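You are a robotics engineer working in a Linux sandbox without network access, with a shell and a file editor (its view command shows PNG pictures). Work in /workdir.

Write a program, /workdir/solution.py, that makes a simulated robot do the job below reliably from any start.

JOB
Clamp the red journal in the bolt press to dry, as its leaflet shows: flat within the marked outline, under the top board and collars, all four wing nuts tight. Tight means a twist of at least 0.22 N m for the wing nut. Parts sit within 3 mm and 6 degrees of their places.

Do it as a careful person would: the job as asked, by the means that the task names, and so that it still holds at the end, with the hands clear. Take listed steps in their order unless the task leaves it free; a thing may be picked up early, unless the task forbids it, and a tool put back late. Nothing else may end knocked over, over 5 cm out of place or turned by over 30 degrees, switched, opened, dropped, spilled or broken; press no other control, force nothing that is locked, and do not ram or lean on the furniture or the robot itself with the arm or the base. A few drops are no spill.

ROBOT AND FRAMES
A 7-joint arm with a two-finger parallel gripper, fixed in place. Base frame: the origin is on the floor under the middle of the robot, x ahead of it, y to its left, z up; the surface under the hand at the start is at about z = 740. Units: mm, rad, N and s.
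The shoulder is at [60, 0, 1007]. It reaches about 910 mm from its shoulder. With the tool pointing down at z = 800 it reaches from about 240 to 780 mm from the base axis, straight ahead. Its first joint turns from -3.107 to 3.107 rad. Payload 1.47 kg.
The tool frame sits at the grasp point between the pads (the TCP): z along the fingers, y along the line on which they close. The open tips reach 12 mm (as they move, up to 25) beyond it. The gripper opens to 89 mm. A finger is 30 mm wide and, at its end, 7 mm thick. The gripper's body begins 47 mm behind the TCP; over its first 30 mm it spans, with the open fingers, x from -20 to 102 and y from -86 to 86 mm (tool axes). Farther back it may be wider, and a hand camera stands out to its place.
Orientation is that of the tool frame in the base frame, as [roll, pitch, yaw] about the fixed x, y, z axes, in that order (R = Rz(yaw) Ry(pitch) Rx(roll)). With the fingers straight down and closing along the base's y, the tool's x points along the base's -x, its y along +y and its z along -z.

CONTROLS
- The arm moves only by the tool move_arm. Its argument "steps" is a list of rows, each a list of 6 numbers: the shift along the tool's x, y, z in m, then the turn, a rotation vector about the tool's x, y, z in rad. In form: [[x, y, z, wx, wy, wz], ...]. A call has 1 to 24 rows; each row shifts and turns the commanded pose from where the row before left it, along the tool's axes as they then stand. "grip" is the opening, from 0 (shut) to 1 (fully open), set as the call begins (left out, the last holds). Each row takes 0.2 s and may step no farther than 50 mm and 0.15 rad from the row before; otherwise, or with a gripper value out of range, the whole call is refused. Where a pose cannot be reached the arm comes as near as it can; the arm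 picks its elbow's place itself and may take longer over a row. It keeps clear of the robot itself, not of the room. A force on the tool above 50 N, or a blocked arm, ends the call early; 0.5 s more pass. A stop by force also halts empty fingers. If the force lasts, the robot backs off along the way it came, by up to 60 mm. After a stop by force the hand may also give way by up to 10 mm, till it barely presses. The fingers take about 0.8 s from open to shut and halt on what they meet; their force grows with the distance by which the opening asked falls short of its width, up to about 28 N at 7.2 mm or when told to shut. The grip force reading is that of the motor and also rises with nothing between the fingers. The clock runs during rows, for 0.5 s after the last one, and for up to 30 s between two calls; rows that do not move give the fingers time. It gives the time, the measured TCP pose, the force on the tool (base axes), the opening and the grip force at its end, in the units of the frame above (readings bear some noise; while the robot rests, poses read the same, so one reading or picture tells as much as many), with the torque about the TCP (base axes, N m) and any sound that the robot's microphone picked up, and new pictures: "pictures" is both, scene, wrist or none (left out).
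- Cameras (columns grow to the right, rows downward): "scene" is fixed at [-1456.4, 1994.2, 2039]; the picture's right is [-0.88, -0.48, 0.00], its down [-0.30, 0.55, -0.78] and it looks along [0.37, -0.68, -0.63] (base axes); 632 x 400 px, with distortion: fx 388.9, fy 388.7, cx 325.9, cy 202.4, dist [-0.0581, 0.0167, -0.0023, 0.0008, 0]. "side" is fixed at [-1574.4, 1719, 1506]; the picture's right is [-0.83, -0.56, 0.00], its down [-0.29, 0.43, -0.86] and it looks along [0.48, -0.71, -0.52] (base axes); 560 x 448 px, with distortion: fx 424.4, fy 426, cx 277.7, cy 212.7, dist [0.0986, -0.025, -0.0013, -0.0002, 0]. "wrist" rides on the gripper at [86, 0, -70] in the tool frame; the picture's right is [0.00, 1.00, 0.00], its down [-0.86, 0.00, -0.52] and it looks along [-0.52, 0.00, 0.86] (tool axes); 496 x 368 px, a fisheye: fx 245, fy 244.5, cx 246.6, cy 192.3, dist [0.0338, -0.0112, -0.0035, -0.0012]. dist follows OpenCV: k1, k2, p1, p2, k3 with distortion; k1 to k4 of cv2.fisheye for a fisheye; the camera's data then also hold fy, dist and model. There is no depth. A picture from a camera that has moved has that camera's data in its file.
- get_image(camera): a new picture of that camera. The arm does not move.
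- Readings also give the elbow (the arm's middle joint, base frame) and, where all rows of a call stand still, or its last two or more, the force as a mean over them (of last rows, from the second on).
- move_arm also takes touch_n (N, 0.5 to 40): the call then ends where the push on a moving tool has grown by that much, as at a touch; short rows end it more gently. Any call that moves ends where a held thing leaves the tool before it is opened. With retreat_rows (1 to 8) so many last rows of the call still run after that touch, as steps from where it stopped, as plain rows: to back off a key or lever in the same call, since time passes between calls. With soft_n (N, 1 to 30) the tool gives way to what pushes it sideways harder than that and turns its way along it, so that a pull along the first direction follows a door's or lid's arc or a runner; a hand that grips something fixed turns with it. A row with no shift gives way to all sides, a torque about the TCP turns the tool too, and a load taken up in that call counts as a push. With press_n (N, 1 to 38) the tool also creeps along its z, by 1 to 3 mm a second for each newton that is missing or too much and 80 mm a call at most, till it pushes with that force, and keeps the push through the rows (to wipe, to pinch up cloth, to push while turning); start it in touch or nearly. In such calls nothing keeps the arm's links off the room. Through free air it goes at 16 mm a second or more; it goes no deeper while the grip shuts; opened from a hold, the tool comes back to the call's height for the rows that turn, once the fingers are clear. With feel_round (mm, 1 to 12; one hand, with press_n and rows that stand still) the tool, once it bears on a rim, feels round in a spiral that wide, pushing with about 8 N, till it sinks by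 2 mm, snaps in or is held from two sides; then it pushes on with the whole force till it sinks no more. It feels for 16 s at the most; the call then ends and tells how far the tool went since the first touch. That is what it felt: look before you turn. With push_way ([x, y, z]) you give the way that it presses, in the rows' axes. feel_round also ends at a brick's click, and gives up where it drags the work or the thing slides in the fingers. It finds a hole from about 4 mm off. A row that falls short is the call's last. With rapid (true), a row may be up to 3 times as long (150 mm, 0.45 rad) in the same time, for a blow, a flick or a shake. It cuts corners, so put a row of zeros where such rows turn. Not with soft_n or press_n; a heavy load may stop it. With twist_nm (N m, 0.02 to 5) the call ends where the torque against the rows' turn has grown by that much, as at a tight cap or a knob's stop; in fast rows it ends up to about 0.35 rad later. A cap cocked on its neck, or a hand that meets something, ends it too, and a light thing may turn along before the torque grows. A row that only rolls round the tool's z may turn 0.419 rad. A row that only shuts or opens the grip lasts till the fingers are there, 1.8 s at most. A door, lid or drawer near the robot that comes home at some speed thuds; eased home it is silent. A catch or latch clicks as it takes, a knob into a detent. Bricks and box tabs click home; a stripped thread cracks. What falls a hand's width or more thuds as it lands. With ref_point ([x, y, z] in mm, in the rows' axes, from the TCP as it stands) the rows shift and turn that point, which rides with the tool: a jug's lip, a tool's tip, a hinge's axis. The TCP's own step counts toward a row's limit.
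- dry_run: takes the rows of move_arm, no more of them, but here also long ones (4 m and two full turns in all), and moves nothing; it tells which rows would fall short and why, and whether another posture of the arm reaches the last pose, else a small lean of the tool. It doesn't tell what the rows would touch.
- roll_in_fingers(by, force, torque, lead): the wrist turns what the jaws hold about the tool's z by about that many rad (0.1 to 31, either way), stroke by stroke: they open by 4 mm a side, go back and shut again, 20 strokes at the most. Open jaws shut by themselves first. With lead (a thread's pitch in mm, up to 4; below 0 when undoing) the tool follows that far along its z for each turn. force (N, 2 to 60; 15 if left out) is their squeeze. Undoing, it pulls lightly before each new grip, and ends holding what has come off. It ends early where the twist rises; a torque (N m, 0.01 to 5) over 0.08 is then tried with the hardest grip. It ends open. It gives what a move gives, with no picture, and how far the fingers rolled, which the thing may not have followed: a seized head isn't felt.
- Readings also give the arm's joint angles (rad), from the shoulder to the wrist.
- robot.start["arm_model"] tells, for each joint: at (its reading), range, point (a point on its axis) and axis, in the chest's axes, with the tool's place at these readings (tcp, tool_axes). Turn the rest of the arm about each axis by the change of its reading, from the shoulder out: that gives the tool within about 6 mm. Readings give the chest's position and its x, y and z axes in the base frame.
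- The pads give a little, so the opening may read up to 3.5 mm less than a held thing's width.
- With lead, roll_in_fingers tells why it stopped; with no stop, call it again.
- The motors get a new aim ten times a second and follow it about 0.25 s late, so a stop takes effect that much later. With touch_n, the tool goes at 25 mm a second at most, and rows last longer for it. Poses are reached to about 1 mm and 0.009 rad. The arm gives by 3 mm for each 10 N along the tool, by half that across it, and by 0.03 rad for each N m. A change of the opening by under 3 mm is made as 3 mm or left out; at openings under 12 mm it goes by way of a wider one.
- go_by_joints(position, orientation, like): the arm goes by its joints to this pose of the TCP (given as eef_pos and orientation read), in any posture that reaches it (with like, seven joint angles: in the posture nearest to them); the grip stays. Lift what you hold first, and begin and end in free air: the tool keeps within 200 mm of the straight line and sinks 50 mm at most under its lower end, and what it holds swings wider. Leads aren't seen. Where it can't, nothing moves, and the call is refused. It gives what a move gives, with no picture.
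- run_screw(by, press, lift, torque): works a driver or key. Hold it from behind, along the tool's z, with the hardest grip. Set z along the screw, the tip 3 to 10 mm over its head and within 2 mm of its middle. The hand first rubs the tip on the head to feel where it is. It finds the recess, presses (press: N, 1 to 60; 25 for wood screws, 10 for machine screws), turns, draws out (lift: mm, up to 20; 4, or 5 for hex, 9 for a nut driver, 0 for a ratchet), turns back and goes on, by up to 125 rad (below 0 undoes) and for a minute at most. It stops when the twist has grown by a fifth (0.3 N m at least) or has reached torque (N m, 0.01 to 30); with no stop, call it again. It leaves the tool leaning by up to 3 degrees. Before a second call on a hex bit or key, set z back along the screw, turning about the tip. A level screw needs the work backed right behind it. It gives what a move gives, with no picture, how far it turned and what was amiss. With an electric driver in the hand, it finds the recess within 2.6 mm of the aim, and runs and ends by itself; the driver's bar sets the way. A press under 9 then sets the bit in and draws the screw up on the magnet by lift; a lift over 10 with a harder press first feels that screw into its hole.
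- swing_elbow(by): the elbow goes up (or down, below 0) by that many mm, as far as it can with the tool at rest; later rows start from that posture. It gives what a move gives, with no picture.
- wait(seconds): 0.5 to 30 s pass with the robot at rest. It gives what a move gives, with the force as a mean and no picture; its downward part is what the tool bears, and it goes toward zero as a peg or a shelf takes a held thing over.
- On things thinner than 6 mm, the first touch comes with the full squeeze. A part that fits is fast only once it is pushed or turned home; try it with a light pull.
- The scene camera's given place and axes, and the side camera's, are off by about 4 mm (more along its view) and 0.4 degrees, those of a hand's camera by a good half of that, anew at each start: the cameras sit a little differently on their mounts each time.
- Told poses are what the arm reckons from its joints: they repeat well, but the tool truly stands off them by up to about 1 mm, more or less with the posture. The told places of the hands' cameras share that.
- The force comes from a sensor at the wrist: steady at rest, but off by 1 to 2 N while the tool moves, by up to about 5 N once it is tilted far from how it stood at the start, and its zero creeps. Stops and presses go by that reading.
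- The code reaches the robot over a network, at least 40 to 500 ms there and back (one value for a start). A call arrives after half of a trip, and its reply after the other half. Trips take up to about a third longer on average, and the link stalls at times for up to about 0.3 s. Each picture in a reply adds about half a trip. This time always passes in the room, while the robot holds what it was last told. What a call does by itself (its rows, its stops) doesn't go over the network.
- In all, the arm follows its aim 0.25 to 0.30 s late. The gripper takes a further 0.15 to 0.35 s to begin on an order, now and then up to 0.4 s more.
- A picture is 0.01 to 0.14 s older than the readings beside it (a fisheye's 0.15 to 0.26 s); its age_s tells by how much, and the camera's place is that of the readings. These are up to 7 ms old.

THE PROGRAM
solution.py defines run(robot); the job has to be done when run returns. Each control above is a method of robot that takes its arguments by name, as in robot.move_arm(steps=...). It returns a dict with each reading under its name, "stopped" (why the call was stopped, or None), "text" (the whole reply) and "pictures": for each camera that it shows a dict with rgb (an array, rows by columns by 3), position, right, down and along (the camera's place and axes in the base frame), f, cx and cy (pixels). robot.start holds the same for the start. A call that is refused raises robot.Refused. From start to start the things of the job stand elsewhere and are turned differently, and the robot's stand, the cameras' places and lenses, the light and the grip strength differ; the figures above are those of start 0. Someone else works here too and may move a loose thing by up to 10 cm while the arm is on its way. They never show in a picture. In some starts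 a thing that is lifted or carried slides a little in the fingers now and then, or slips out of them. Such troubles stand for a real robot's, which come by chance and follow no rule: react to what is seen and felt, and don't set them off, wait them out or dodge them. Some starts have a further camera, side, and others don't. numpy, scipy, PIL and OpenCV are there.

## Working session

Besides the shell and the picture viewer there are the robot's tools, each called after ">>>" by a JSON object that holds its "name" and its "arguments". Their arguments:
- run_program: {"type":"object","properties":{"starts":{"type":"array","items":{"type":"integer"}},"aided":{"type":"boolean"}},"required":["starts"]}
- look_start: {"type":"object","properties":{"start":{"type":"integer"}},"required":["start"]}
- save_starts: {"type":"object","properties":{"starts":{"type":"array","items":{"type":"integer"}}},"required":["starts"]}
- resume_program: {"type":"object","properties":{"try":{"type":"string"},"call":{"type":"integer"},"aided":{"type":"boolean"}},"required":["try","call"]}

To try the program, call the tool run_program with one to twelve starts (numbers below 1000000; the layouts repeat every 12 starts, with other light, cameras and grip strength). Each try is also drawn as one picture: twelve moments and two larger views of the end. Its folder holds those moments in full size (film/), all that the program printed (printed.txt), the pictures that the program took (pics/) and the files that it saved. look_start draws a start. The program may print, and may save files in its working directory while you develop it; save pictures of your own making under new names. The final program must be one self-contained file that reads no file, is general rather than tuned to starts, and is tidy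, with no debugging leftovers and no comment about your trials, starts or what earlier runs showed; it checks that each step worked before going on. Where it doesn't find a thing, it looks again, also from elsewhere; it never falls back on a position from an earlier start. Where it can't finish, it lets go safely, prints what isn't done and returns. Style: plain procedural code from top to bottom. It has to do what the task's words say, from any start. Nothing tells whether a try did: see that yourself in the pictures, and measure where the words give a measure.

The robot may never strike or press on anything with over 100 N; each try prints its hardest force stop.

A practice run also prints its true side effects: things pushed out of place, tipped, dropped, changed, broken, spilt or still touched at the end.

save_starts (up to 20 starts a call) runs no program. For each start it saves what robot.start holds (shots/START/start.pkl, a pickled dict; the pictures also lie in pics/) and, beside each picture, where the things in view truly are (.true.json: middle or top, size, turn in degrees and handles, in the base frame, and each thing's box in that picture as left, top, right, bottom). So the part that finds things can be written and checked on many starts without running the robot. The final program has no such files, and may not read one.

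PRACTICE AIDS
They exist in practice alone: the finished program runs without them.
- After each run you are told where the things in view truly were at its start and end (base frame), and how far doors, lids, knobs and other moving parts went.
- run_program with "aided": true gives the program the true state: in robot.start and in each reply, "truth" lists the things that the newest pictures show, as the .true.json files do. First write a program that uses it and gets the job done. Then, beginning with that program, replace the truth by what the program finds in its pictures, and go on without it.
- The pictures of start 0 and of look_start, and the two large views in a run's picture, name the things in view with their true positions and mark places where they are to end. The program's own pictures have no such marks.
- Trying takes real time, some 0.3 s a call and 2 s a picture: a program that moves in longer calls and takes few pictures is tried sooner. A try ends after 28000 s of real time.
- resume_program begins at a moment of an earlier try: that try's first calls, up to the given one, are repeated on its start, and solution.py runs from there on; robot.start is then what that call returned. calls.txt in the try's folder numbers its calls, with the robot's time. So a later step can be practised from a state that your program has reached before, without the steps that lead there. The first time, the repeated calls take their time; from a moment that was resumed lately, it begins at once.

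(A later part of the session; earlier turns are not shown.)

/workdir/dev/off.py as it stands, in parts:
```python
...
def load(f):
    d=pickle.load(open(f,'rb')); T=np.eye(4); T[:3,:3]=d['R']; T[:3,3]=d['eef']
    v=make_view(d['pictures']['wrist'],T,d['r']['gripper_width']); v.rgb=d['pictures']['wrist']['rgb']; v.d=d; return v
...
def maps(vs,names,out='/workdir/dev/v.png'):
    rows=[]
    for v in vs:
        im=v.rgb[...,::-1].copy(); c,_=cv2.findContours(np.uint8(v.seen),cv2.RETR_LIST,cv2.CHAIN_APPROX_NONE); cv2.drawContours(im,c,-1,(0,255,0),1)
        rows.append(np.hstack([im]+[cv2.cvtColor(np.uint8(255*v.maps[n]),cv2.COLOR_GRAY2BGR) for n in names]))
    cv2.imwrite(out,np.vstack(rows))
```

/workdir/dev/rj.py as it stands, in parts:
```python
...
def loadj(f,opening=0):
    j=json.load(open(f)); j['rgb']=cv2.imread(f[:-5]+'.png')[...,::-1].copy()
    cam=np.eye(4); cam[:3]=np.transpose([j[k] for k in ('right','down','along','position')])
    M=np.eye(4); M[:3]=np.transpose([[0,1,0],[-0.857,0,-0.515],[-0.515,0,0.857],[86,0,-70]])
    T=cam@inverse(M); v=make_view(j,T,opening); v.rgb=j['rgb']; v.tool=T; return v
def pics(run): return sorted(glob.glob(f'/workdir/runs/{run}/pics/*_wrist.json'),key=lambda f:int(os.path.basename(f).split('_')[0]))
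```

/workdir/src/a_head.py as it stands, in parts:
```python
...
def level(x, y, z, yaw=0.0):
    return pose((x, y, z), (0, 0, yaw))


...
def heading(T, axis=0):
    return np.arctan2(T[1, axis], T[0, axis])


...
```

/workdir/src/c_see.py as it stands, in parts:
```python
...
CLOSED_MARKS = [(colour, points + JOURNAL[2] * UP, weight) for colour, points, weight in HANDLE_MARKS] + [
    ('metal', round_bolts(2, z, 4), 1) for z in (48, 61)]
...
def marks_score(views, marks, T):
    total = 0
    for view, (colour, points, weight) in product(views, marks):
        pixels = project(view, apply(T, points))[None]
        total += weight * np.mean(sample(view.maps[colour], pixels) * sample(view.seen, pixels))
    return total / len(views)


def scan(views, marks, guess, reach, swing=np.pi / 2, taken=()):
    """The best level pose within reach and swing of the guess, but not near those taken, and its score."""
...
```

```bash
cd /workdir && cat src/g_hand*
```

```text
# ---------------------------------------------------------------- picking up and putting down

def grasp(cost, point, floor, yaw, tilt, width, inset=15):
    """An option to close on a point, with the fingers' lowest corner at the floor's height.

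    The point lies inset from that corner; in a steeply tilted hand it lies as far into the corner as it can.
    """
    height, side = point[2] - floor, 1 if tilt >= 0 else -1
    if abs(tilt) > 0.15:
        inset = height * np.tan(np.pi / 4 - abs(tilt))
    tool = tool_pose(point - height * UP - side * inset * toward(yaw), yaw, tilt)
    return cost, tool @ pose((15 * side, 0, -tip_length(width))), width


def hover_over(thing, plan, refit, hover):
    """Plans a grasp, and places the thing anew from just above it till the plan stays the same, or there is none."""
    for attempt in range(4):
        map_obstacles(without=thing)
        planned = plan(thing)
        if not planned:
            break
        above = raised(planned.tool, hover)
        if attempt and apart(above, S.tool) < 8 and np.linalg.norm(turn_between(above, S.tool)) < 0.15:
            break
        map_obstacles()
        open_to(planned.opening)
        travel(above, planned.joints)
        if attempt < 3:
            refit(thing, look())
    return planned


def hold(kind, grip, opening, joints):
    """Notes what the shut fingers hold, and its pose in the tool's frame."""
    corners = np.vstack(SHAPES[kind])
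    S.held = SimpleNamespace(kind=kind, grip=grip, width=S.opening, opening=opening, origin=S.tool, joints=joints,
                             points=apply(grip, skin(*zip(corners.min(0), corners.max(0)))))


def pick_up(thing, plan, refit, hover):
    """Takes a thing and lifts it; gives the grasp as it was planned, or None if there is no room for one."""
    planned = hover_over(thing, plan, refit, hover)
    if not planned:
        return None
    tool, width = planned.tool, planned.width
    if abs(S.opening - planned.opening) > 3:
        open_to(planned.opening)
    settle_at(raised(tool, 30))
    if feel_to(tool) and S.tool[2, 3] > tool[2, 3] + 2.5:
        raise Setback(f'the fingers met something on their way down to the {thing.kind}')
    if not is_upright(thing.pose):
        # A part on its side is low: feel the floor, then leave room for the tips to swing out as they shut.
        feel_to(raised(tool, -9), step=1.2, force=3)
        swing = tip_length(width + 4) - tip_length(planned.opening)
        tool = raised(tool, S.tool[2, 3] + swing + 0.5 - tool[2, 3])
    settle_at(tool)
    grip = inverse(tool) @ thing.pose
    grip[::2, 3] += (inverse(S.tool) @ tool)[::2, 3]
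    least = 0 if planned.purpose == 'fetch' else width - 7
    if shut(least - 4) < max(least, 2) or S.opening > width + 4 and thing.kind not in MIDDLES:
        raise Setback(f"the fingers didn't close on the {thing.kind}")
    hold(thing.kind, grip, planned.opening, planned.joints)
    S.loose = [other for other in S.loose if other is not thing]
    map_obstacles()
    if S.opening > width + 4 and planned.purpose != 'fetch':
        raise Setback(f"the {thing.kind} doesn't sit in the fingers as it should")
    move_to(raised(S.tool, 45), step=12)
    return planned


def let_go():
    open_to(S.held.opening)
    move_to(raised(S.tool, 45), step=20)


def set_down(tool, joints):
    """Lowers the held thing till it rests, however it shifts in the fingers then; lets go, and gives its pose."""
    travel(raised(tool, 50), joints)
    touched = feel_to(raised(tool, 10), step=5)
    S.held.width = 0
    if not (touched or feel_to(raised(tool, -40), step=1.2, force=3)):
        raise Setback(f'nothing bears the {S.held.kind}')
    resting = S.tool @ S.held.grip
    let_go()
    return resting


def resting_on(spot, tool):
    """The tool's pose, shifted so that the held part just rests on a spot."""
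    part = tool @ S.held.grip
    x, y, _ = apply(part, (0, 0, MIDDLES[S.held.kind]))
    return shifted(tool, spot - (x, y, apply(part, np.vstack(SHAPES[S.held.kind]))[:, 2].min()))


def free_spots():
    """Places on the table, within easy reach, with room all round; as (room, place)."""
    room = room_on(S.table)
    return [(min(room[i, j], 110), np.array([MAP_X[i], MAP_Y[j], S.table]))
            for i, j in product(range(0, len(MAP_X), 20), range(0, len(MAP_Y), 20))
            if room[i, j] > 55 and 420 < np.hypot(MAP_X[i], MAP_Y[j]) < 660]


def put_aside():
    """Puts the held part down in a free spot, pointing outward, and tipped toward its side if it lay head down."""
    kind, part = S.held.kind, S.held.origin @ S.held.grip
    pointing = heading(S.held.origin) if abs(part[2, 2]) > 0.9 else heading(part, 2)
    tools = [S.held.origin @ pose(turn=(0, lean, 0)) for lean in (0.68, -0.68) if part[2, 2] < -0.3]
    tools = [(0, tool) for tool in tools if (tool @ S.held.grip)[2, 2] > part[2, 2]] + [(3, S.held.origin)]
    tips, options = box((30, S.opening, 0), tip_length(S.opening)), []
    for (room, spot), (cost, tool), turn in product(free_spots(), tools, np.arange(-3, 3.1, 0.5)):
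        tool = resting_on(spot + 3 * UP, level(0, 0, 0, azimuth(spot) + turn - pointing) @ tool)
        tool = raised(tool, max(0, S.table + 2 - apply(tool, tips)[:, 2].min()))
        way = np.linalg.norm(spot - part[:3, 3])
        options.append((cost + way / 250 + 2 * (way < 70) - room / 60 + 0.5 * abs(turn), tool))
    resting = set_down(*choose(options, [round(S.opening), S.held.opening]))
    S.loose.append(new_thing(kind, resting, S.table))
    return S.loose[-1]


def stand_up():
    """Swings a part that lay on its side upright, and stands it on the top board or the table; else puts it aside."""
    kind, axis = S.held.kind, S.held.grip[:3, 2]
    places = [(abs(x) / 50 + abs(turn), apply(S.press, (x, 42 * side, BOARD_TOP)),
               heading(S.press) - side * np.pi / 2 + turn)
              for side, x, turn in product((1, -1), (0, -30, 30), (0, -0.35, 0.35))]
    taken = [middle_of(part) for part in S.loose]
    places = [place for place in places if all(np.linalg.norm(place[1] - other) > 60 for other in taken)]
    places += [(4 - room / 60, spot, azimuth(spot) + turn) for room, spot in free_spots() for turn in (-1.2, 1.2)]
    upright = np.arctan2(axis[0], -axis[2])
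    tilts = [tilt for tilt in (1.65, 1.52, 1.39, 1.27, 1.15) if 0 < upright - tilt < 0.65]
    options = [(cost + 3 * (upright - tilt), resting_on(spot, tool_pose((0, 0, 0), yaw, tilt)), spot[2])
               for (cost, spot, yaw), tilt in product(places, tilts)]
    try:
        tool, joints, floor = choose(options, [round(S.opening), S.held.opening])
    except Setback:
        return put_aside()
    resting = set_down(tool, joints)
    S.loose.append(new_thing(kind, level(*resting[:2, 3], floor, heading(resting)), floor))
    return S.loose[-1]


def fitting_grasps(part):
    """Grasps that serve to mount an upright part, or to stand up one that lies on its side."""
    T, floor = part.pose, part.floor + 2
    if is_upright(T) and part.kind == 'nut':
        wings = apply(T, (0, 0, 19))
        return [grasp(0, wings, part.floor + PINCH_HEIGHT, heading(T) + flip, 0, 4) for flip in (0, np.pi)]
    if is_upright(T):
        yaws = azimuth(T[:3, 3]) + np.arange(-7, 8) * np.pi / 8
        return [grasp(0, apply(T, (0, 0, 9)), floor, yaw, 0, 24) for yaw in yaws]
    along, width, inset = (17, 41, 10) if part.kind == 'nut' else (6, 24, 4)
    return [grasp(0, apply(T, (0, 0, along)), floor, heading(T, 2), 0, width, inset)] if T[2, 2] > -0.9 else []


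def fetching_grasps(part):
    """Grasps from all sides that only serve to fetch a part; those square to it are the best."""
    corners, options = apply(part.pose, np.vstack(SHAPES[part.kind])), []
    leans = [(0, inset) for inset in (5, 10, 15, 20, 25)] + [(0.13, 23), (-0.13, 23)]
    leans += [(tilt, 15) for tilt in (-0.3, 0.3, 0.55, 0.8, 1.0)]
    for turn in np.arange(32) * np.pi / 16:
        yaw = heading(part.pose) + turn
        across = corners @ toward(yaw + np.pi / 2)
        point = (corners[across > across.max() - 2].mean(0) + corners[across < across.min() + 2].mean(0)) / 2
        skew = 0 if part.kind == 'collar' and is_upright(part.pose) else abs(wrap(turn, np.pi / 2))
        options += [grasp(abs(tilt) + 2 * skew + abs(inset - 15) / 50 - np.ptp(across) / 100, point, part.floor + 2,
                          yaw, tilt, round(np.ptp(across)), inset) for tilt, inset in leans]
    return options


def plan_part(part):
    """The best grasp on a collar or nut: one fit to mount it, else to stand it up, else to fetch it; or None.

    Where there is no room, the margins of the map are shrunk, and the rest is left to the sense of touch.
    """
    tries = [*product(['mount' if is_upright(part.pose) else 'stand up'], [fitting_grasps(part)], (6, 0)),
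             *product(['fetch'], [fetching_grasps(part)], (6, 0, -8, -20))]
    for purpose, grasps, margin in tries:
        map_obstacles(part, margin)
        options = [(cost + (16 - gap) / 12, tool, width, max(width + gap, 22))
                   for (cost, tool, width), gap in product(grasps, (16, 8))]
        try:
            tool, joints, width, opening = choose([o for o in options if hand_is_clear(o[1], o[2:])], [], HOVER)
        except Setback:
            continue
        return SimpleNamespace(tool=tool, joints=joints, width=width, opening=opening, purpose=purpose)
    return None


def refit_part(part, view):
    T, match = fit_part(view, part.kind, [*middle_of(part)[:2], part.floor])
    if match < 0:
        raise Setback(f"the {part.kind} isn't where it was")
    part.pose = T


def look_closely(part):
    map_obstacles()
    open_to(0)
    refit_part(part, look_down_on(middle_of(part), 170))


def ways_out(part, hub):
    """Ways along which a part may be slid toward open room and easy reach, as (drawback, direction, length)."""
    room, ways = room_on(part.floor), []
    for direction, length in product(map(toward, np.arange(16) * np.pi / 8), (20, 35, 50, 70, 100)):
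        end = hub + length * direction
        along = np.minimum(map_at(room, np.linspace(hub, end, 8)), 40)
        before, after = (abs(np.hypot(*place[:2]) - EASY_REACH) for place in (hub, end))
        if along[2:].min() > 0 and along[-1] > min(along[0] + 3, 30) and after < max(before, 190):
            ways.append(((after / 8 - along[-1] - along.mean() - along[2:].min()) / 20, direction, length))
    return ways


def slides(part, pushing):
    """Options to push a part with the shut fingertips, or to drag it by its top, as (cost, first pose, way)."""
    map_obstacles(part, -8)
    height = 2 * COLLAR_RADIUS if part.kind == 'collar' and not is_upright(part.pose) else 11
    hub = np.r_[apply(part.pose, (0, 0, 6))[:2], part.floor + height]
    corners, ways, options = apply(part.pose, np.vstack(SHAPES[part.kind])), ways_out(part, hub), []
    for (tilt, across), yaw in product(SLIDING_LEANS, np.arange(16) * np.pi / 8):
        tool = tool_pose(hub, yaw, tilt) @ pose((-across, 0, -tip_length(0)))
        if pushing:
            tool = raised(tool, part.floor + 2 - apply(tool, hand_points(0))[:, 2].min())
        tips = apply(tool, hand_points(0))
        tips = tips[tips[:, 2] < corners[:, 2].max() + 5]
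        for drawback, direction, length in ways:
            run_up = (tips @ direction).max() - (corners @ direction).min() + 3 if pushing else 0
            start, way = shifted(tool, -run_up * direction), length * direction
            if all(hand_is_clear(shifted(start, share * way), [0]) for share in np.linspace(0, 1, 7)):
                options.append((drawback + abs(tilt) + abs(across) / 30 + S.chance.random(), start, way))
    return options


def slide_clear(part):
    """Brings a part toward open room; pushes and drags take turns, and no two tries are quite alike."""
    options = [] if S.pushed else slides(part, pushing=True)
    S.pushed = bool(options)
    tool, joints, way = choose(options or slides(part, pushing=False), [], HOVER)
    map_obstacles()
    travel(raised(tool, HOVER), joints)
    if not feel_to(raised(tool, -7), step=2, force=3) or S.tool[2, 3] > tool[2, 3] + 17:
        raise Setback(f"the fingers didn't come down by the {part.kind}")
    if S.pushed and S.tool[2, 3] < tool[2, 3] + 2:
        move_to(raised(S.tool, 2.5))
        feel_to(shifted(S.tool, way), step=3, force=5)
    else:
        send(rows_to(shifted(S.tool, way), 3), press_n=4, push_way=(-S.tool[2, :3]).tolist())
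    part.pose = shifted(part.pose, (S.tool - tool)[:3, 3] * (1, 1, 0))
    move_to(raised(S.tool, HOVER))
    look_closely(part)


def times_tried(part):
    return sum(apart(part.pose, earlier) < 15 for earlier in S.tried)


def take_part(kind):
    """Ends with a collar or nut held upright in an upright hand."""
    part = min(loose(kind), key=lambda part: apart(part.pose, S.press) + 200 * times_tried(part) + 6000 * part.doubt)
    S.tried.append(part.pose)
    if times_tried(part) % 3 == 0:
        look_closely(part)
        slide_clear(part)
    for _ in range(7):
        planned = pick_up(part, plan_part, refit_part, HOVER)
        if not planned:
            look_closely(part)
            if not plan_part(part):
                slide_clear(part)
        elif planned.purpose == 'mount':
            return
        else:
            part = stand_up() if planned.purpose == 'stand up' else put_aside()
    raise Setback(f"the {kind} won't stand upright")
```

```bash
cd /workdir && cat src/h_job* src/x_run*; cat dev/rj.py dev/off.py dev/mk.sh
```

```text
# ---------------------------------------------------------------- the journal

def plan_journal(journal):
    edge = apply(journal.pose, (0, 0, JOURNAL[1]))
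    options = [grasp(0, edge, edge[2] - 20, heading(journal.pose) + flip, 0, 24) for flip in (0, np.pi)]
    tool, joints, _ = choose(options, [50], 70)
    return SimpleNamespace(tool=tool, joints=joints, width=24, opening=50, purpose='mount')


def refit_journal(journal, view):
    T, score = locate(view, EDGE_MARKS, journal.pose, 30, 0.3)
    if score < 0.7:
        raise Setback("the journal isn't where it was")
    journal.pose = S.rest = T


def lay_journal():
    """Sets the journal's spine on the far line of the outline, and lets its front edge down on a finger."""
    pick_up(loose('journal')[0], plan_journal, refit_journal, 70)
    options = []
    for side, flip, slope in product((0, np.pi), (0, np.pi), (0.66, 0.78, 0.56)):
        near = S.press @ level(0, 0, 0, side)
        spine = near @ pose((0, 2 - JOURNAL[1] / 2, 0), (slope - np.pi / 2, 0, 0))
        tool = spine @ level(0, -JOURNAL[2] / 2, 0, flip) @ inverse(S.held.grip)
        fingertip = apply(tool, (0, -32 * np.sign(tool[2, 1]), tip_length(50)))
        low = shifted(tool, apply(near, (0, JOURNAL[1] / 2 - 6, 3)) - fingertip)
        options.append((4 * abs(slope - 0.66), low, tool, near[:3, 1]))
    low, joints, tool, outward = choose(options, [50], 70)
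    travel(raised(tool, 70), joints)
    bolts_offset(look(), range(4))
    if feel_to(raised(tool, 20)) or not feel_to(raised(tool, -12), step=1.5, force=3):
        raise Setback("the journal didn't meet the base where it should")
    open_to(50)
    S.journal_in = True
    feel_to(low, step=3, force=8)
    move_to(shifted(S.tool, 32 * outward), step=3)
    move_to(raised(S.tool, 60))
    map_obstacles()


def push_journal(spot, normal, proud, beyond):
    """Pushes a side of the journal that stands proud back to its line, or beyond, with the shut fingers' edges."""
    line = apply(S.press, spot + FINGER[0][0] * normal + (14 + tip_length(0)) * UP)
    way = S.press[:3, :3] @ normal
    yaw = np.arctan2(way[1], way[0])
    S.journal_in = False
    map_obstacles()
    S.journal_in = True
    start, joints = choose([(0, tool_pose(line + (proud + 5) * way, yaw + turn)) for turn in (0, np.pi)], [0], 70)
    map_obstacles()
    travel(raised(start, 70), joints)
    move_to(raised(start, 24))
    if not feel_to(start):
        feel_to(shifted(start, -(proud + 5 + beyond) * way), step=1.5, force=6)
        move_to(shifted(S.tool, 4 * way))
    move_to(raised(S.tool, 70))


def square_journal():
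    """Nudges the journal till it lies evenly within the outline."""
    open_to(0)
    half_x, half_y = JOURNAL[0] / 2, JOURNAL[1] / 2
    sides = [(np.array([x, side * half_y, 0]), np.array([0, side, 0])) for side in (1, -1) for x in (-42, 42)]
    sides += [(np.array([side * half_x, 0, 0]), np.array([side, 0, 0])) for side in (1, -1)]
    corners, beyond, pushed = box(JOURNAL), np.full(len(sides), 0.3), None
    for nudge in range(12):
        journal, score = locate(measure_press(), COVER_MARKS, S.press, 50, 0.6)
        if score < 1.3:
            raise Setback("the journal doesn't lie flat on the base")
        off = inverse(shifted(S.press, -S.glint)) @ journal
        if np.abs(apply(off, corners) - corners).max() < 1.1 + 0.06 * nudge:
            return
        proud = [(apply(off, spot) - spot) @ normal for spot, normal in sides]
        if pushed is not None:
            beyond[pushed] += np.clip(0.8 * proud[pushed], -1, 1.5)
        pushed = int(np.argmax(proud))
        spot, normal = sides[pushed]
        if pushed < 4 and proud[pushed ^ 1] > 0.6 * proud[pushed]:
            spot = spot * (0, 1, 0)
        push_journal(spot, normal, proud[pushed] + 15 * abs(off[1, 0]), beyond[pushed])
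    raise Setback("the journal won't stay within the outline")


# ---------------------------------------------------------------- board and collars

def slip_over_bolts(tool, depth):
    """Lowers the held thing from over the bolts' tips, where tool has it, by depth; tells whether it went on."""
    settle_at(raised(tool, 7))
    feel_to(raised(S.tool, -7 - depth - 3), step=2)
    # A thing that has slid down in the fingers meets the tips early.
    early = max(S.tool[2, 3] - tool[2, 3] - 1.5, 0)
    tips = tool[2, 3] + early
    for _ in range(2):
        if tips - S.tool[2, 3] < depth - 2:
            send([STILL] * 3, press_n=8, feel_round=4, push_way=(-S.tool[2, :3]).tolist())
    if tips - S.tool[2, 3] < 0.6 * depth:
        move_to(raised(S.tool, 30), step=10)
        return False
    S.held.grip = shifted(S.held.grip, -early * S.tool[2, :3])
    return True


def plan_board(board):
    middle = apply(board.pose, (0, 0, BOARD[2] + 20))
    options = [grasp(2 * abs(tilt), middle, middle[2] - 16, heading(board.pose) + flip, tilt, 20)
               for flip in (0, np.pi) for tilt in (0, 0.2, 0.4, 0.6, -0.2)]
    tool, joints, _ = choose(options, [20, 44], 90)
    return SimpleNamespace(tool=tool, joints=joints, width=20, opening=44, purpose='mount')


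def refit_board(board, view):
    rough, score = scan([view], BOARD_MARKS, board.pose, 30, 0.3)
    board.pose, holes = locate(view, HOLE_MARKS, rough, 6, 0.05)
    if score < 2 or holes < 0.2:
        raise Setback("the top board isn't where it was")


def refit_held_board():
    """Measures how the board sits in the fingers now."""
    view, board = look(), S.tool @ S.held.grip
    rough = [scan([view], HOLE_MARKS, raised(board, -sunk), 14, 0.05)[0] for sunk in range(-6, 13, 3)]
    board, score = max((refine([view], HOLE_MARKS, guess, (1, 1, 2, 0, 0, 0.01)) for guess in rough),
                       key=lambda fit: fit[1])
    if score < 0.2:
        raise Setback('the top board has shifted too far in the fingers')
    S.held.grip = inverse(S.tool) @ board


def put_board_on():
    pick_up(loose('board')[0], plan_board, refit_board, 90)
    places = [S.press @ level(0, 0, BOLT_LENGTH, flip) for flip in (0, np.pi)]
    tool, joints, place = choose([(0, place @ inverse(S.held.grip), place) for place in places], [20, 44], 30)
    travel(raised(tool, 30), joints)
    for _ in range(2):
        refit_held_board()
        if slip_over_bolts(place @ inverse(S.held.grip), BOLT_LENGTH - JOURNAL[2]):
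            S.board_on = True
            let_go()
            return
        move_to(raised(tool, 30), step=10)
    raise Setback("the top board didn't go over the bolts")


def bolt_tip(bolt):
    return apply(S.press, BOLTS[bolt] + BOLT_LENGTH * UP)


def check_bolt(bolt):
    """Makes sure that a bolt bears what it bore; gives how far off its place it looks."""
    view, before = look(), (bolt in S.collars, bolt in S.nuts)
    offset = bolts_offset(view, [bolt])
    inspect_bolt(view, bolt)
    if before != (bolt in S.collars, bolt in S.nuts):
        raise Setback("the bolt doesn't bear what it bore")
    return offset


def mount(bolt, yaws, openings, depth):
    """Lowers the held part over a bolt by depth; gives the point on the bolt's axis that it was aimed at."""
    def over(place, yaw):
        tool = tool_pose((0, 0, 0), yaw)
        return shifted(tool, place - (tool @ S.held.grip)[:3, 3])

    tool, joints = choose([(0, over(bolt_tip(bolt), yaw)) for yaw in yaws], openings, 40)
    for trust in (0.5, 1, 0):
        travel(raised(tool, 40), joints)
        aim = bolt_tip(bolt) + trust * check_bolt(bolt)
        if slip_over_bolts(over(aim, heading(tool)), depth):
            return aim
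    raise Setback(f"the {S.held.kind} didn't go over its bolt")


def put_collar_on(bolt):
    take_part('collar')
    mount(bolt, azimuth(bolt_tip(bolt)) + np.arange(-2, 2.1, 0.5), [24, 40], BOLT_LENGTH - BOARD_TOP)
    S.collars.add(bolt)
    let_go()
    map_obstacles()


# ---------------------------------------------------------------- wing nuts

def roll(angle, step, **options):
    count = int(abs(angle) / step) + 1
    return send([[0, 0, 0, 0, 0, angle / count]] * count, **options)


def twist():
    """The torque that resists a clockwise turn."""
    return S.reply['torque'][2]


def stroke_start(bolt):
    """The yaw from which the wrist makes half a turn clockwise most easily."""
    return azimuth(bolt_tip(bolt)) + np.pi / 2


def pinch_nut(bolt):
    """Shuts the fingers on the wings of a nut that is on its bolt.

    Gives the angle that a stroke from here may have, and the torque read with the fingers still open.
    """
    nut, start = S.nuts[bolt], stroke_start(bolt)
    angle = 0.6 + (heading(S.press) + nut.yaw - start - 0.6) % np.pi
    place = apply(S.press, BOLTS[bolt] + nut.offset + (nut.height + PINCH_HEIGHT + tip_length(4)) * UP)
    tool = tool_pose(place, start - np.pi + angle)
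    open_to(52)
    if apart(tool, S.tool) > 5 or S.tool[2, 3] > tool[2, 3] + 5:
        if S.tool[2, 3] < tool[2, 3] + 30:
            move_to(raised(S.tool, 45))
        travel(raised(tool, 45), choose([(0, tool)], [], 45)[1])
        felt = nut.yaw
        check_bolt(bolt)
        if abs(wrap(nut.yaw - felt, np.pi)) > 0.4:
            raise Setback("the nut's wings don't stand as they stood")
        nut.yaw = felt
        if feel_to(tool, step=5) and S.tool[2, 3] > tool[2, 3] + 3:
            raise Setback('the fingers met something on their way down to the nut')
    else:
        roll(wrap(heading(S.tool) - start + np.pi / 2) + np.pi / 2 - angle, 0.41)
    settle_at(tool)
    zero = twist()
    if not 2 < shut() < 8:
        raise Setback("the fingers didn't close on the nut's wings")
    return angle, zero


def start_nut(bolt):
    """Sets a nut on its bolt, unless one sits there, and turns it till the thread holds it against a pull."""
    if bolt in S.nuts:
        angle, axis = pinch_nut(bolt)[0], S.tool[:3, 3]
        del S.nuts[bolt]
        hold('nut', pose((0, 0, PINCH_HEIGHT + tip_length(4)), (np.pi, 0, 0)), 22, S.joints)
    else:
        take_part('nut')
        angle, axis = np.pi, mount(bolt, [stroke_start(bolt)], [4], NUT_SINKS)
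    roll(angle, 0.145, press_n=5, ref_point=[*apply(inverse(S.tool), axis)[:2], 0])
    seated = S.tool
    if not feel_to(raised(seated, 10), step=1):
        raise Setback("the nut didn't take the thread")
    move_to(seated)
    nut = S.nuts[bolt] = new_nut((seated @ S.held.grip)[2, 3] - S.press[2, 3])
    nut.yaw, nut.started = heading(seated) - heading(S.press), True
    nut.offset = (apply(inverse(S.press), axis) - BOLTS[bolt]) * (1, 1, 0)
    open_to(52)
    map_obstacles()


def turn_nut(bolt, step):
    """One stroke of about half a turn, or till the nut is tight; gives the angle that it turned."""
    angle, zero = pinch_nut(bolt)
    nut, before = S.nuts[bolt], S.tool
    if nut.tight or roll(angle, step, twist_nm=0.2):
        for _ in range(10):
            if twist() - zero > TWIST:
                break
            send([[0, 0, 0, 0, 0, 0.022], STILL])
    turned = (heading(before) - heading(S.tool) + 1) % (2 * np.pi) - 1
    nut.yaw, nut.height = heading(S.tool) - heading(S.press), nut.height - PITCH * turned / (2 * np.pi)
    nut.tight = twist() - zero > TWIST
    if turned > 2.5:
        axis = apply(inverse(S.press), (before + S.tool)[:3, 3] / 2) - BOLTS[bolt]
        nut.offset += 0.7 * (axis - nut.offset) * (1, 1, 0)
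    return turned


def run_nut_down(bolt):
    """Turns a nut down till it is just clear of its collar, so that it can't tilt the board."""
    nut = S.nuts[bolt]
    for _ in range(20):
        if nut.height < COLLAR_TOP + 2 or nut.tight:
            break
        turn_nut(bolt, 0.2)
    if nut.height > COLLAR_TOP + 3:
        raise Setback("the nut doesn't run down its bolt")


def tighten_nuts():
    """Goes round the nuts crosswise, a stroke for each, till none of them gives any more."""
    firm = 0
    for stroke in range(80):
        turned, nut = turn_nut(stroke % 4, 0.04), S.nuts[stroke % 4]
        firm = firm + 1 if nut.tight and turned < 0.1 else 0
        if firm == 4:
            return
        if nut.height < COLLAR_TOP - 4:
            break
    raise Setback("a nut doesn't come tight")


# ---------------------------------------------------------------- the job

def begin(robot):
    vars(S).clear()
    vars(S).update(robot=robot, held=None, camera_fix=np.eye(4), calibrated=False, surveys=0, tried=[], table=TABLE,
                   press=np.eye(4), journal_in=False, board_on=False, collars=set(), nuts={},
                   shunned=[], pushed=False, chance=np.random.default_rng(0))
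    note(robot.start)
    learn_arm(robot.start)
    S.lens = apply(inverse(S.tool), robot.start['pictures']['wrist']['position'])
    S.heights = np.full((len(MAP_X), len(MAP_Y)), S.table + 115, np.float32)


def free_hand():
    """Puts down whatever is still in the fingers, or lets go of it if it is fast, and lifts the hand clear."""
    if S.held:
        S.held.width = 0
        if shut() > 2 and not feel_to(raised(S.tool, 30), force=6):
            return put_aside() if S.held.kind in MIDDLES else set_down(S.held.origin, S.held.joints)
    S.held = None
    if S.opening > 2 and S.reply['gripper_force'] > 10:
        open_to(min(S.opening + 16, 89))
    move_to(raised(S.tool, 45))


def check_press():
    """Measures the press anew, and makes sure that it still bears all its collars."""
    free_hand()
    open_to(0)
    measure_press()
    if len(S.collars) < 4:
        raise Setback('a collar is missing')


def work():
    """Does what is left of the job, in the leaflet's order."""
    take_stock()
    if not S.calibrated:
        measure_bench()
    if not S.journal_in:
        lay_journal()
    if not S.board_on:
        square_journal()
        put_board_on()
        take_stock()
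    for bolt in range(4):
        if bolt not in S.collars:
            put_collar_on(bolt)
    for bolt in range(4):
        if bolt not in S.nuts or not S.nuts[bolt].started:
            check_press()
            start_nut(bolt)
        run_nut_down(bolt)
    tighten_nuts()
    check_press()
    if len(S.nuts) < 4:
        raise Setback('a nut is missing')


def left_to_do():
    steps = [('laying the journal in the press', S.journal_in), ('putting the top board on', S.board_on),
             ('putting on all collars', len(S.collars) == 4), ('putting on all wing nuts', len(S.nuts) == 4),
             ('tightening the wing nuts', False)]
    return [step for step, done in steps if not done]


def run(robot):
    begin(robot)
    least_left, fruitless = np.inf, 0
    while fruitless < 20:
        try:
            if S.surveys:
                free_hand()
            work()
            print('The journal is clamped and all four wing nuts are tight.')
            return
        except (Setback, robot.Refused) as setback:
            print(f'Setback: {setback}.')
        left = 10 - S.journal_in - S.board_on - len(S.collars) - len(S.nuts)
        least_left, fruitless = (left, 0) if left < least_left else (least_left, fruitless + 1)
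    try:
        free_hand()
    except (Setback, robot.Refused):
        print('The hand could not be moved clear.')
    print('Not done:', '; '.join(left_to_do()) + '.')
exec(open('/workdir/dev/off.py').read())
import json,os
def loadj(f,opening=0):
    j=json.load(open(f)); j['rgb']=cv2.imread(f[:-5]+'.png')[...,::-1].copy()
    cam=np.eye(4); cam[:3]=np.transpose([j[k] for k in ('right','down','along','position')])
    M=np.eye(4); M[:3]=np.transpose([[0,1,0],[-0.857,0,-0.515],[-0.515,0,0.857],[86,0,-70]])
    T=cam@inverse(M); v=make_view(j,T,opening); v.rgb=j['rgb']; v.tool=T; return v
def pics(run): return sorted(glob.glob(f'/workdir/runs/{run}/pics/*_wrist.json'),key=lambda f:int(os.path.basename(f).split('_')[0]))
import pickle,glob,time,sys
for f in sorted(glob.glob('/workdir/src/[a-w]_*.py')): exec(compile(open(f).read(),f,'exec'))
np.set_printoptions(precision=2,suppress=True,linewidth=170)
S.camera_fix=np.eye(4); S.table=740.; S.shunned=[]
def load(f):
    d=pickle.load(open(f,'rb')); T=np.eye(4); T[:3,:3]=d['R']; T[:3,3]=d['eef']
    v=make_view(d['pictures']['wrist'],T,d['r']['gripper_width']); v.rgb=d['pictures']['wrist']['rgb']; v.d=d; return v
def tr(s,name): return [t for t in pickle.load(open(f'/workdir/runs/007_start{s}/truth.pk','rb')) if t['name']==name]
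def err(T,t,period=180): return np.r_[T[:2,3]-t['centre'][:2],wrap(np.degrees(heading(T))-t['yaw'],period)]
def maps(vs,names,out='/workdir/dev/v.png'):
    rows=[]
    for v in vs:
        im=v.rgb[...,::-1].copy(); c,_=cv2.findContours(np.uint8(v.seen),cv2.RETR_LIST,cv2.CHAIN_APPROX_NONE); cv2.drawContours(im,c,-1,(0,255,0),1)
        rows.append(np.hstack([im]+[cv2.cvtColor(np.uint8(255*v.maps[n]),cv2.COLOR_GRAY2BGR) for n in names]))
    cv2.imwrite(out,np.vstack(rows))
#!/bin/bash
# mk.sh [final | extra tail]
cd /workdir
cat src/[a-x]_*.py > solution.py
if [ "$1" != final ]; then cat dev/tail.py $1 >> solution.py; fi
python3 -c "import ast;ast.parse(open('/workdir/solution.py').read())"
```

```bash
cd /workdir && sed -n 355,420p runs/030_start420/calls.txt | cut -c1-260; ls runs/030_start420/pics | grep wrist.json | tr '\n' ' '
```

```text
355 620.8 s move_arm
356 622.1 s move_arm
357 623.1 s move_arm
358 625.4 s move_arm
359 627.0 s move_arm
360 628.0 s move_arm
361 630.4 s move_arm
362 631.7 s move_arm
363 632.7 s move_arm
364 635.0 s move_arm
365 636.6 s move_arm
366 637.6 s move_arm
367 639.9 s move_arm
368 641.3 s move_arm
369 642.3 s move_arm
370 644.6 s move_arm
371 646.2 s move_arm
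372 647.2 s move_arm
373 649.7 s move_arm
374 651.1 s move_arm
375 652.1 s move_arm
376 654.4 s move_arm
377 656.0 s move_arm
378 656.9 s move_arm
379 659.3 s move_arm
380 660.8 s move_arm
381 661.8 s move_arm
382 664.2 s move_arm
383 665.5 s move_arm
384 666.5 s move_arm
385 668.8 s move_arm
386 670.4 s move_arm
387 671.3 s move_arm
388 673.6 s move_arm
389 675.0 s move_arm
390 676.0 s move_arm
391 678.3 s move_arm
392 679.7 s move_arm
393 680.6 s move_arm
394 683.0 s move_arm
395 684.4 s move_arm
396 685.4 s move_arm
397 687.7 s move_arm
398 689.1 s move_arm
399 690.0 s move_arm
400 692.4 s move_arm
401 694.0 s move_arm
402 694.9 s move_arm
403 697.3 s move_arm
404 698.6 s move_arm
405 699.6 s move_arm
406 701.9 s move_arm
407 703.5 s move_arm
408 704.4 s move_arm
409 706.7 s move_arm
410 708.2 s move_arm
411 709.2 s move_arm
412 711.6 s move_arm
413 713.1 s move_arm
000_wrist.json 004_wrist.json 006_wrist.json 009_wrist.json 013_wrist.json 017_wrist.json 019_wrist.json 023_wrist.json 028_wrist.json 033_wrist.json 038_wrist.json 043_wrist.json 047_wrist.json 049_wrist.json 052_wrist.json 055_wrist.json 058_wrist.json 062_wrist.json 067_wrist.json 072_wrist.json 077_wrist.json 089_wrist.json 102_wrist.json 119_wrist.json 121_wrist.json 125_wrist.json 127_wrist.json 130_wrist.json 134_wrist.json 138_wrist.json 144_wrist.json 147_wrist.json 159_wrist.json 173_wrist.json 176_wrist.json 179_wrist.json 183_wrist.json 185_wrist.json 187_wrist.json 191_wrist.json 196_wrist.json 200_wrist.json 210_wrist.json 224_wrist.json 237_wrist.json 250_wrist.json 263_wrist.json 271_wrist.json 284_wrist.json 293_wrist.json 306_wrist.json 319_wrist.json 327_wrist.json 332_wrist.json 335_wrist.json 345_wrist.json 357_wrist.json 360_wrist.json 362_wrist.json 365_wrist.json 368_wrist.json 370_wrist.json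 374_wrist.json 379_wrist.json 382_wrist.json 394_wrist.json 
```

View /workdir/runs/030_start420/film.png

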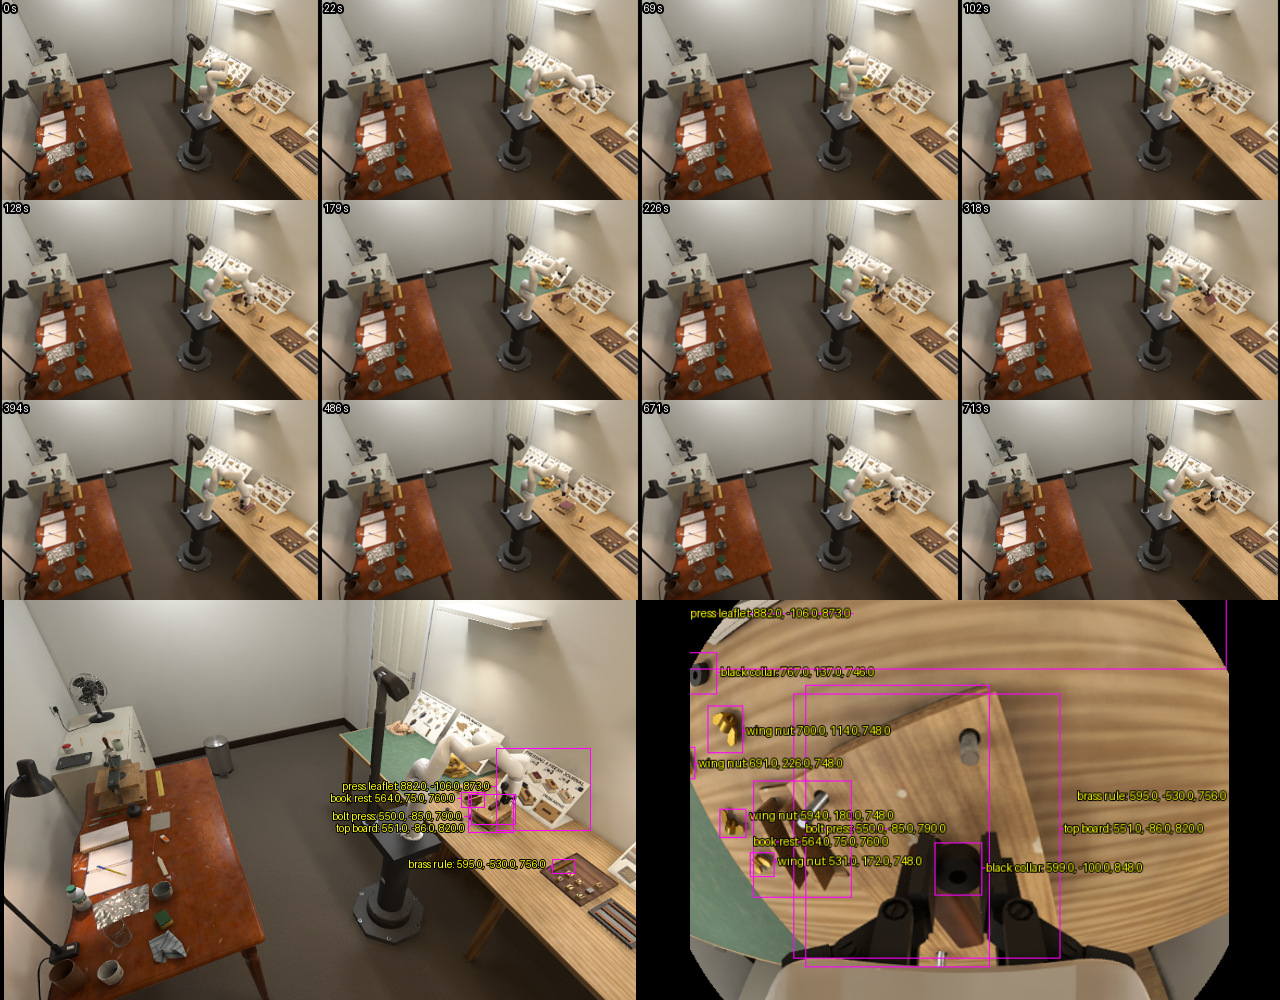

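```bash
cd /workdir && wc -l runs/030_start420/calls.txt; head -c 1500 runs/030_start420/pics/394_wrist.json; echo; grep -v move_arm runs/030_start420/calls.txt | tail -30; sed -n 325,356p runs/030_start420/calls.txt; cat > dev/t50.py <<'E'
exec(open('/workdir/dev/rj.py').read())
for f in pics('030_start420'):
    j=json.load(open(f)); print(os.path.basename(f), np.round(j['position']), np.round(j['along'],2), np.round(j['right'],2), j.get('time_s'))
E
python3 dev/t50.py
```

```text
413 runs/030_start420/calls.txt
{"position": [810.1, 74.6, 976.8], "right": [0.8433, -0.5373, -0.0015], "down": [-0.4589, -0.7217, 0.5183], "along": [-0.2795, -0.4364, -0.8552], "f": 245.0, "cx": 246.6, "cy": 192.3, "fy": 244.5, "dist": [0.0338, -0.0112, -0.0035, -0.0012], "model": "fisheye", "age_s": 0.172}
155 276.3 s go_by_joints
157 286.2 s go_by_joints
162 297.7 s go_by_joints
175 316.2 s go_by_joints
187 340.8 s go_by_joints
191 346.9 s go_by_joints
199 360.7 s go_by_joints
203 367.1 s go_by_joints
211 380.2 s go_by_joints
215 386.4 s go_by_joints
223 399.8 s go_by_joints
235 419.8 s go_by_joints
243 433.0 s go_by_joints
255 451.3 s go_by_joints
263 464.9 s go_by_joints
267 471.2 s go_by_joints
275 484.6 s go_by_joints
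288 504.9 s go_by_joints
300 525.0 s go_by_joints
312 546.3 s go_by_joints
314 549.9 s go_by_joints
317 554.5 s go_by_joints
319 557.3 s go_by_joints
322 561.9 s go_by_joints
325 566.7 s go_by_joints
327 573.6 s go_by_joints
332 586.8 s go_by_joints
346 606.8 s go_by_joints
351 614.1 s go_by_joints
352 615.9 s go_by_joints
325 566.7 s go_by_joints
326 567.7 s move_arm
327 573.6 s go_by_joints
328 575.3 s move_arm
329 576.3 s move_arm
330 582.9 s move_arm
331 583.9 s move_arm
332 586.8 s go_by_joints
333 588.4 s move_arm
334 589.4 s move_arm
335 590.6 s move_arm
336 592.0 s move_arm
337 593.0 s move_arm
338 594.5 s move_arm
339 595.7 s move_arm
340 598.1 s move_arm
341 599.2 s move_arm
342 600.4 s move_arm
343 601.9 s move_arm
344 603.5 s move_arm
345 605.6 s move_arm
346 606.8 s go_by_joints
347 608.0 s move_arm
348 608.9 s move_arm
349 610.0 s move_arm
350 612.0 s move_arm
351 614.1 s go_by_joints
352 615.9 s go_by_joints
353 617.5 s move_arm
354 618.5 s move_arm
355 620.8 s move_arm
356 622.1 s move_arm
000_wrist.json [ 197.  271. 1106.] [ 0.52 -0.   -0.86] [ 0.  1. -0.] None
004_wrist.json [ 419.   -1. 1130.] [-0.24 -0.   -0.97] [ 0. -1. -0.] None
006_wrist.json [ 419.  279. 1129.] [-0.23 -0.07 -0.97] [ 0.29 -0.96  0.  ] None
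009_wrist.json [ 659.  279. 1130.] [-0.05 -0.01 -1.  ] [ 0.3  -0.95 -0.  ] None
013_wrist.json [ 659.   -2. 1130.] [-0.05 -0.   -1.  ] [-0.01 -1.    0.  ] None
017_wrist.json [ 639. -300. 1129.] [-0.05  0.02 -1.  ] [-0.32 -0.95  0.  ] None
019_wrist.json [ 419. -301. 1130.] [-0.23  0.07 -0.97] [-0.32 -0.95  0.01] None
023_wrist.json [490.  -5. 994.] [ 0.29 -0.43 -0.86] [0.82 0.57 0.  ] None
028_wrist.json [626. -28. 994.] [-0.42 -0.31 -0.86] [ 0.59 -0.81  0.  ] None
033_wrist.json [ 602. -169.  994.] [-0.29  0.42 -0.86] [-0.83 -0.56  0.  ] None
038_wrist.json [ 466. -143.  995.] [ 0.42  0.3  -0.86] [-0.58  0.82 -0.  ] None
043_wrist.json [ 438.  109. 1130.] [-0.24 -0.   -0.97] [ 0. -1.  0.] None
047_wrist.json [ 438.  390. 1130.] [-0.24 -0.07 -0.97] [ 0.3  -0.96 -0.  ] None
049_wrist.json [ 678.  389. 1130.] [-0.04 -0.01 -1.  ] [ 0.3  -0.95  0.  ] None
052_wrist.json [ 678.  109. 1130.] [-0.04 -0.   -1.  ] [ 0. -1.  0.] None
055_wrist.json [ 659. -190. 1130.] [-0.04  0.01 -1.  ] [-0.32 -0.95  0.  ] None
058_wrist.json [ 438. -190. 1130.] [-0.23  0.07 -0.97] [-0.32 -0.95  0.  ] None
062_wrist.json [490.  -4. 995.] [ 0.29 -0.43 -0.86] [0.82 0.57 0.  ] None
067_wrist.json [627. -28. 995.] [-0.42 -0.3  -0.86] [ 0.59 -0.81  0.  ] None
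072_wrist.json [ 603. -168.  994.] [-0.29  0.43 -0.86] [-0.83 -0.56 -0.  ] None
077_wrist.json [ 466. -143.  994.] [ 0.42  0.3  -0.86] [-0.58  0.82 -0.  ] None
089_wrist.json [ 649.   76. 1000.] [-0.52  0.04 -0.85] [-0.09 -1.    0.  ] None
102_wrist.json [615.  15. 966.] [-0.37 -0.76 -0.52] [ 0.12 -0.6   0.79] None
119_wrist.json [ 428. -111. 1129.] [-0.24 -0.   -0.97] [-0. -1.  0.] None
121_wrist.json [ 429.  170. 1129.] [-0.23 -0.08 -0.97] [ 0.29 -0.96  0.  ] None
125_wrist.json [ 668.  170. 1129.] [-0.04 -0.01 -1.  ] [ 0.3  -0.96 -0.  ] None
127_wrist.json [ 668. -112. 1129.] [-0.04  0.   -1.  ] [-0. -1. -0.] None
130_wrist.json [ 649. -410. 1129.] [-0.04  0.01 -1.  ] [-0.32 -0.95  0.  ] None
134_wrist.json [ 428. -410. 1128.] [-0.23  0.08 -0.97] [-0.31 -0.95 -0.  ] None
138_wrist.json [ 549.  -89. 1014.] [ 0.06 -0.28 -0.96] [0.98 0.2  0.  ] None
144_wrist.json [ 646.   47. 1000.] [-0.52  0.01 -0.85] [-0.03 -1.    0.  ] None
147_wrist.json [ 647.   69. 1001.] [-0.52  0.04 -0.86] [-0.08 -1.   -0.  ] None
159_wrist.json [615.  16. 964.] [-0.38 -0.77 -0.52] [ 0.12 -0.6   0.79] None
173_wrist.json [ 418.   -1. 1129.] [-0.24  0.   -0.97] [ 0. -1. -0.] None
176_wrist.json [ 418.  281. 1128.] [-0.23 -0.08 -0.97] [ 0.3  -0.95  0.  ] None
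179_wrist.json [ 660.  278. 1129.] [-0.05 -0.02 -1.  ] [ 0.29 -0.96  0.  ] None
183_wrist.json [ 659.    1. 1129.] [-0.04 -0.   -1.  ] [-0. -1.  0.] None
185_wrist.json [ 639. -301. 1130.] [-0.04  0.01 -1.  ] [-0.31 -0.95  0.  ] None
187_wrist.json [ 418. -300. 1129.] [-0.23  0.07 -0.97] [-0.32 -0.95  0.  ] None
191_wrist.json [ 548.  -85. 1013.] [-0.14  0.25 -0.96] [-0.88 -0.48  0.  ] None
196_wrist.json [ 647.   51. 1000.] [-0.52  0.04 -0.85] [-0.06 -1.   -0.01] None
200_wrist.json [ 646.   67. 1000.] [-0.51  0.04 -0.86] [-0.07 -1.   -0.  ] None
210_wrist.json [615.  14. 965.] [-0.37 -0.77 -0.52] [ 0.12 -0.6   0.79] None
224_wrist.json [ 547.  -87. 1013.] [-0.14  0.25 -0.96] [-0.88 -0.48  0.  ] None
237_wrist.json [ 549.  -87. 1013.] [ 0.14 -0.26 -0.96] [0.88 0.48 0.  ] None
250_wrist.json [ 546.  -84. 1014.] [-0.14  0.25 -0.96] [-0.88 -0.48  0.  ] None
263_wrist.json [ 547.  -86. 1013.] [-0.14  0.26 -0.96] [-0.88 -0.48 -0.  ] None
271_wrist.json [ 548.  -87. 1014.] [-0.14  0.25 -0.96] [-0.88 -0.48 -0.  ] None
284_wrist.json [ 549.  -87. 1013.] [ 0.14 -0.26 -0.96] [ 0.88  0.48 -0.  ] None
293_wrist.json [ 547.  -84. 1013.] [ 0.14 -0.26 -0.96] [0.88 0.47 0.  ] None
306_wrist.json [ 545.  -85. 1013.] [-0.14  0.26 -0.96] [-0.88 -0.47  0.  ] None
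319_wrist.json [ 548.  -87. 1014.] [-0.13  0.25 -0.96] [-0.88 -0.47 -0.  ] None
327_wrist.json [ 547.  -87. 1013.] [-0.14  0.26 -0.96] [-0.88 -0.47  0.  ] None
332_wrist.json [ 478. -346.  947.] [ 0.44  0.27 -0.86] [-0.52  0.86  0.  ] None
335_wrist.json [ 474. -357.  946.] [ 0.46  0.24 -0.85] [-0.45  0.89  0.01] None
345_wrist.json [632. -69. 985.] [-0.51 -0.1  -0.86] [ 0.2  -0.98  0.  ] None
357_wrist.json [ 438.  109. 1129.] [-0.24  0.   -0.97] [-0. -1. -0.] None
360_wrist.json [ 438.  390. 1129.] [-0.23 -0.07 -0.97] [ 0.3  -0.95  0.  ] None
362_wrist.json [ 679.  388. 1129.] [-0.04 -0.01 -1.  ] [ 0.3  -0.96 -0.  ] None
365_wrist.json [ 680.  111. 1129.] [-0.05 -0.   -1.  ] [ 0. -1.  0.] None
368_wrist.json [ 658. -193. 1129.] [-0.04  0.02 -1.  ] [-0.32 -0.95 -0.  ] None
370_wrist.json [ 438. -190. 1129.] [-0.23  0.07 -0.97] [-0.32 -0.95  0.  ] None
374_wrist.json [ 814. -117. 1013.] [-0.27  0.09 -0.96] [-0.32 -0.95  0.  ] None
379_wrist.json [734. 136. 894.] [ 0.04 -0.52 -0.86] [1.   0.07 0.  ] None
382_wrist.json [760. 148. 893.] [-0.15 -0.5  -0.85] [ 0.96 -0.29 -0.  ] None
394_wrist.json [810.  75. 977.] [-0.28 -0.44 -0.86] [ 0.84 -0.54 -0.  ] None
```

```bash
cd /workdir && cat > dev/t50.py <<'E'
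exec(open('/workdir/dev/rj.py').read())
P='/workdir/runs/030_start420/pics/%03d_wrist.json'
vs=[loadj(P%n) for n in (357,360,362,365,368,370)]
h=774
T,s=scan(vs,CLOSED_MARKS,level(560,-40,h),460); print(T[:3,3],np.degrees(heading(T)),s)
T2,s2=scan(vs,CLOSED_MARKS,level(550,-85,h),40); print(T2[:3,3],np.degrees(heading(T2)),s2)
for m in CLOSED_MARKS: print(m[0],m[2],marks_score(vs,[m],T),marks_score(vs,[m],T2))
maps([vs[3],vs[4],loadj(P%374),loadj(P%394,24)],['dark','red','metal'])
E
python3 dev/t50.py
```

```text
[548. -86. 774.] 11.495380851745468 3.994719
[548. -85. 774.] 11.495380851745468 3.9891486
dark 1 0.21714199 0.22200452
red 1 0.25304016 0.25274262
dark -1 -0.06465767 -0.06671105
bench 1 0.6425342 0.64223415
bench 1 0.71695805 0.71711046
metal 1 0.63114506 0.63115907
metal 1 0.3516527 0.3557682
```

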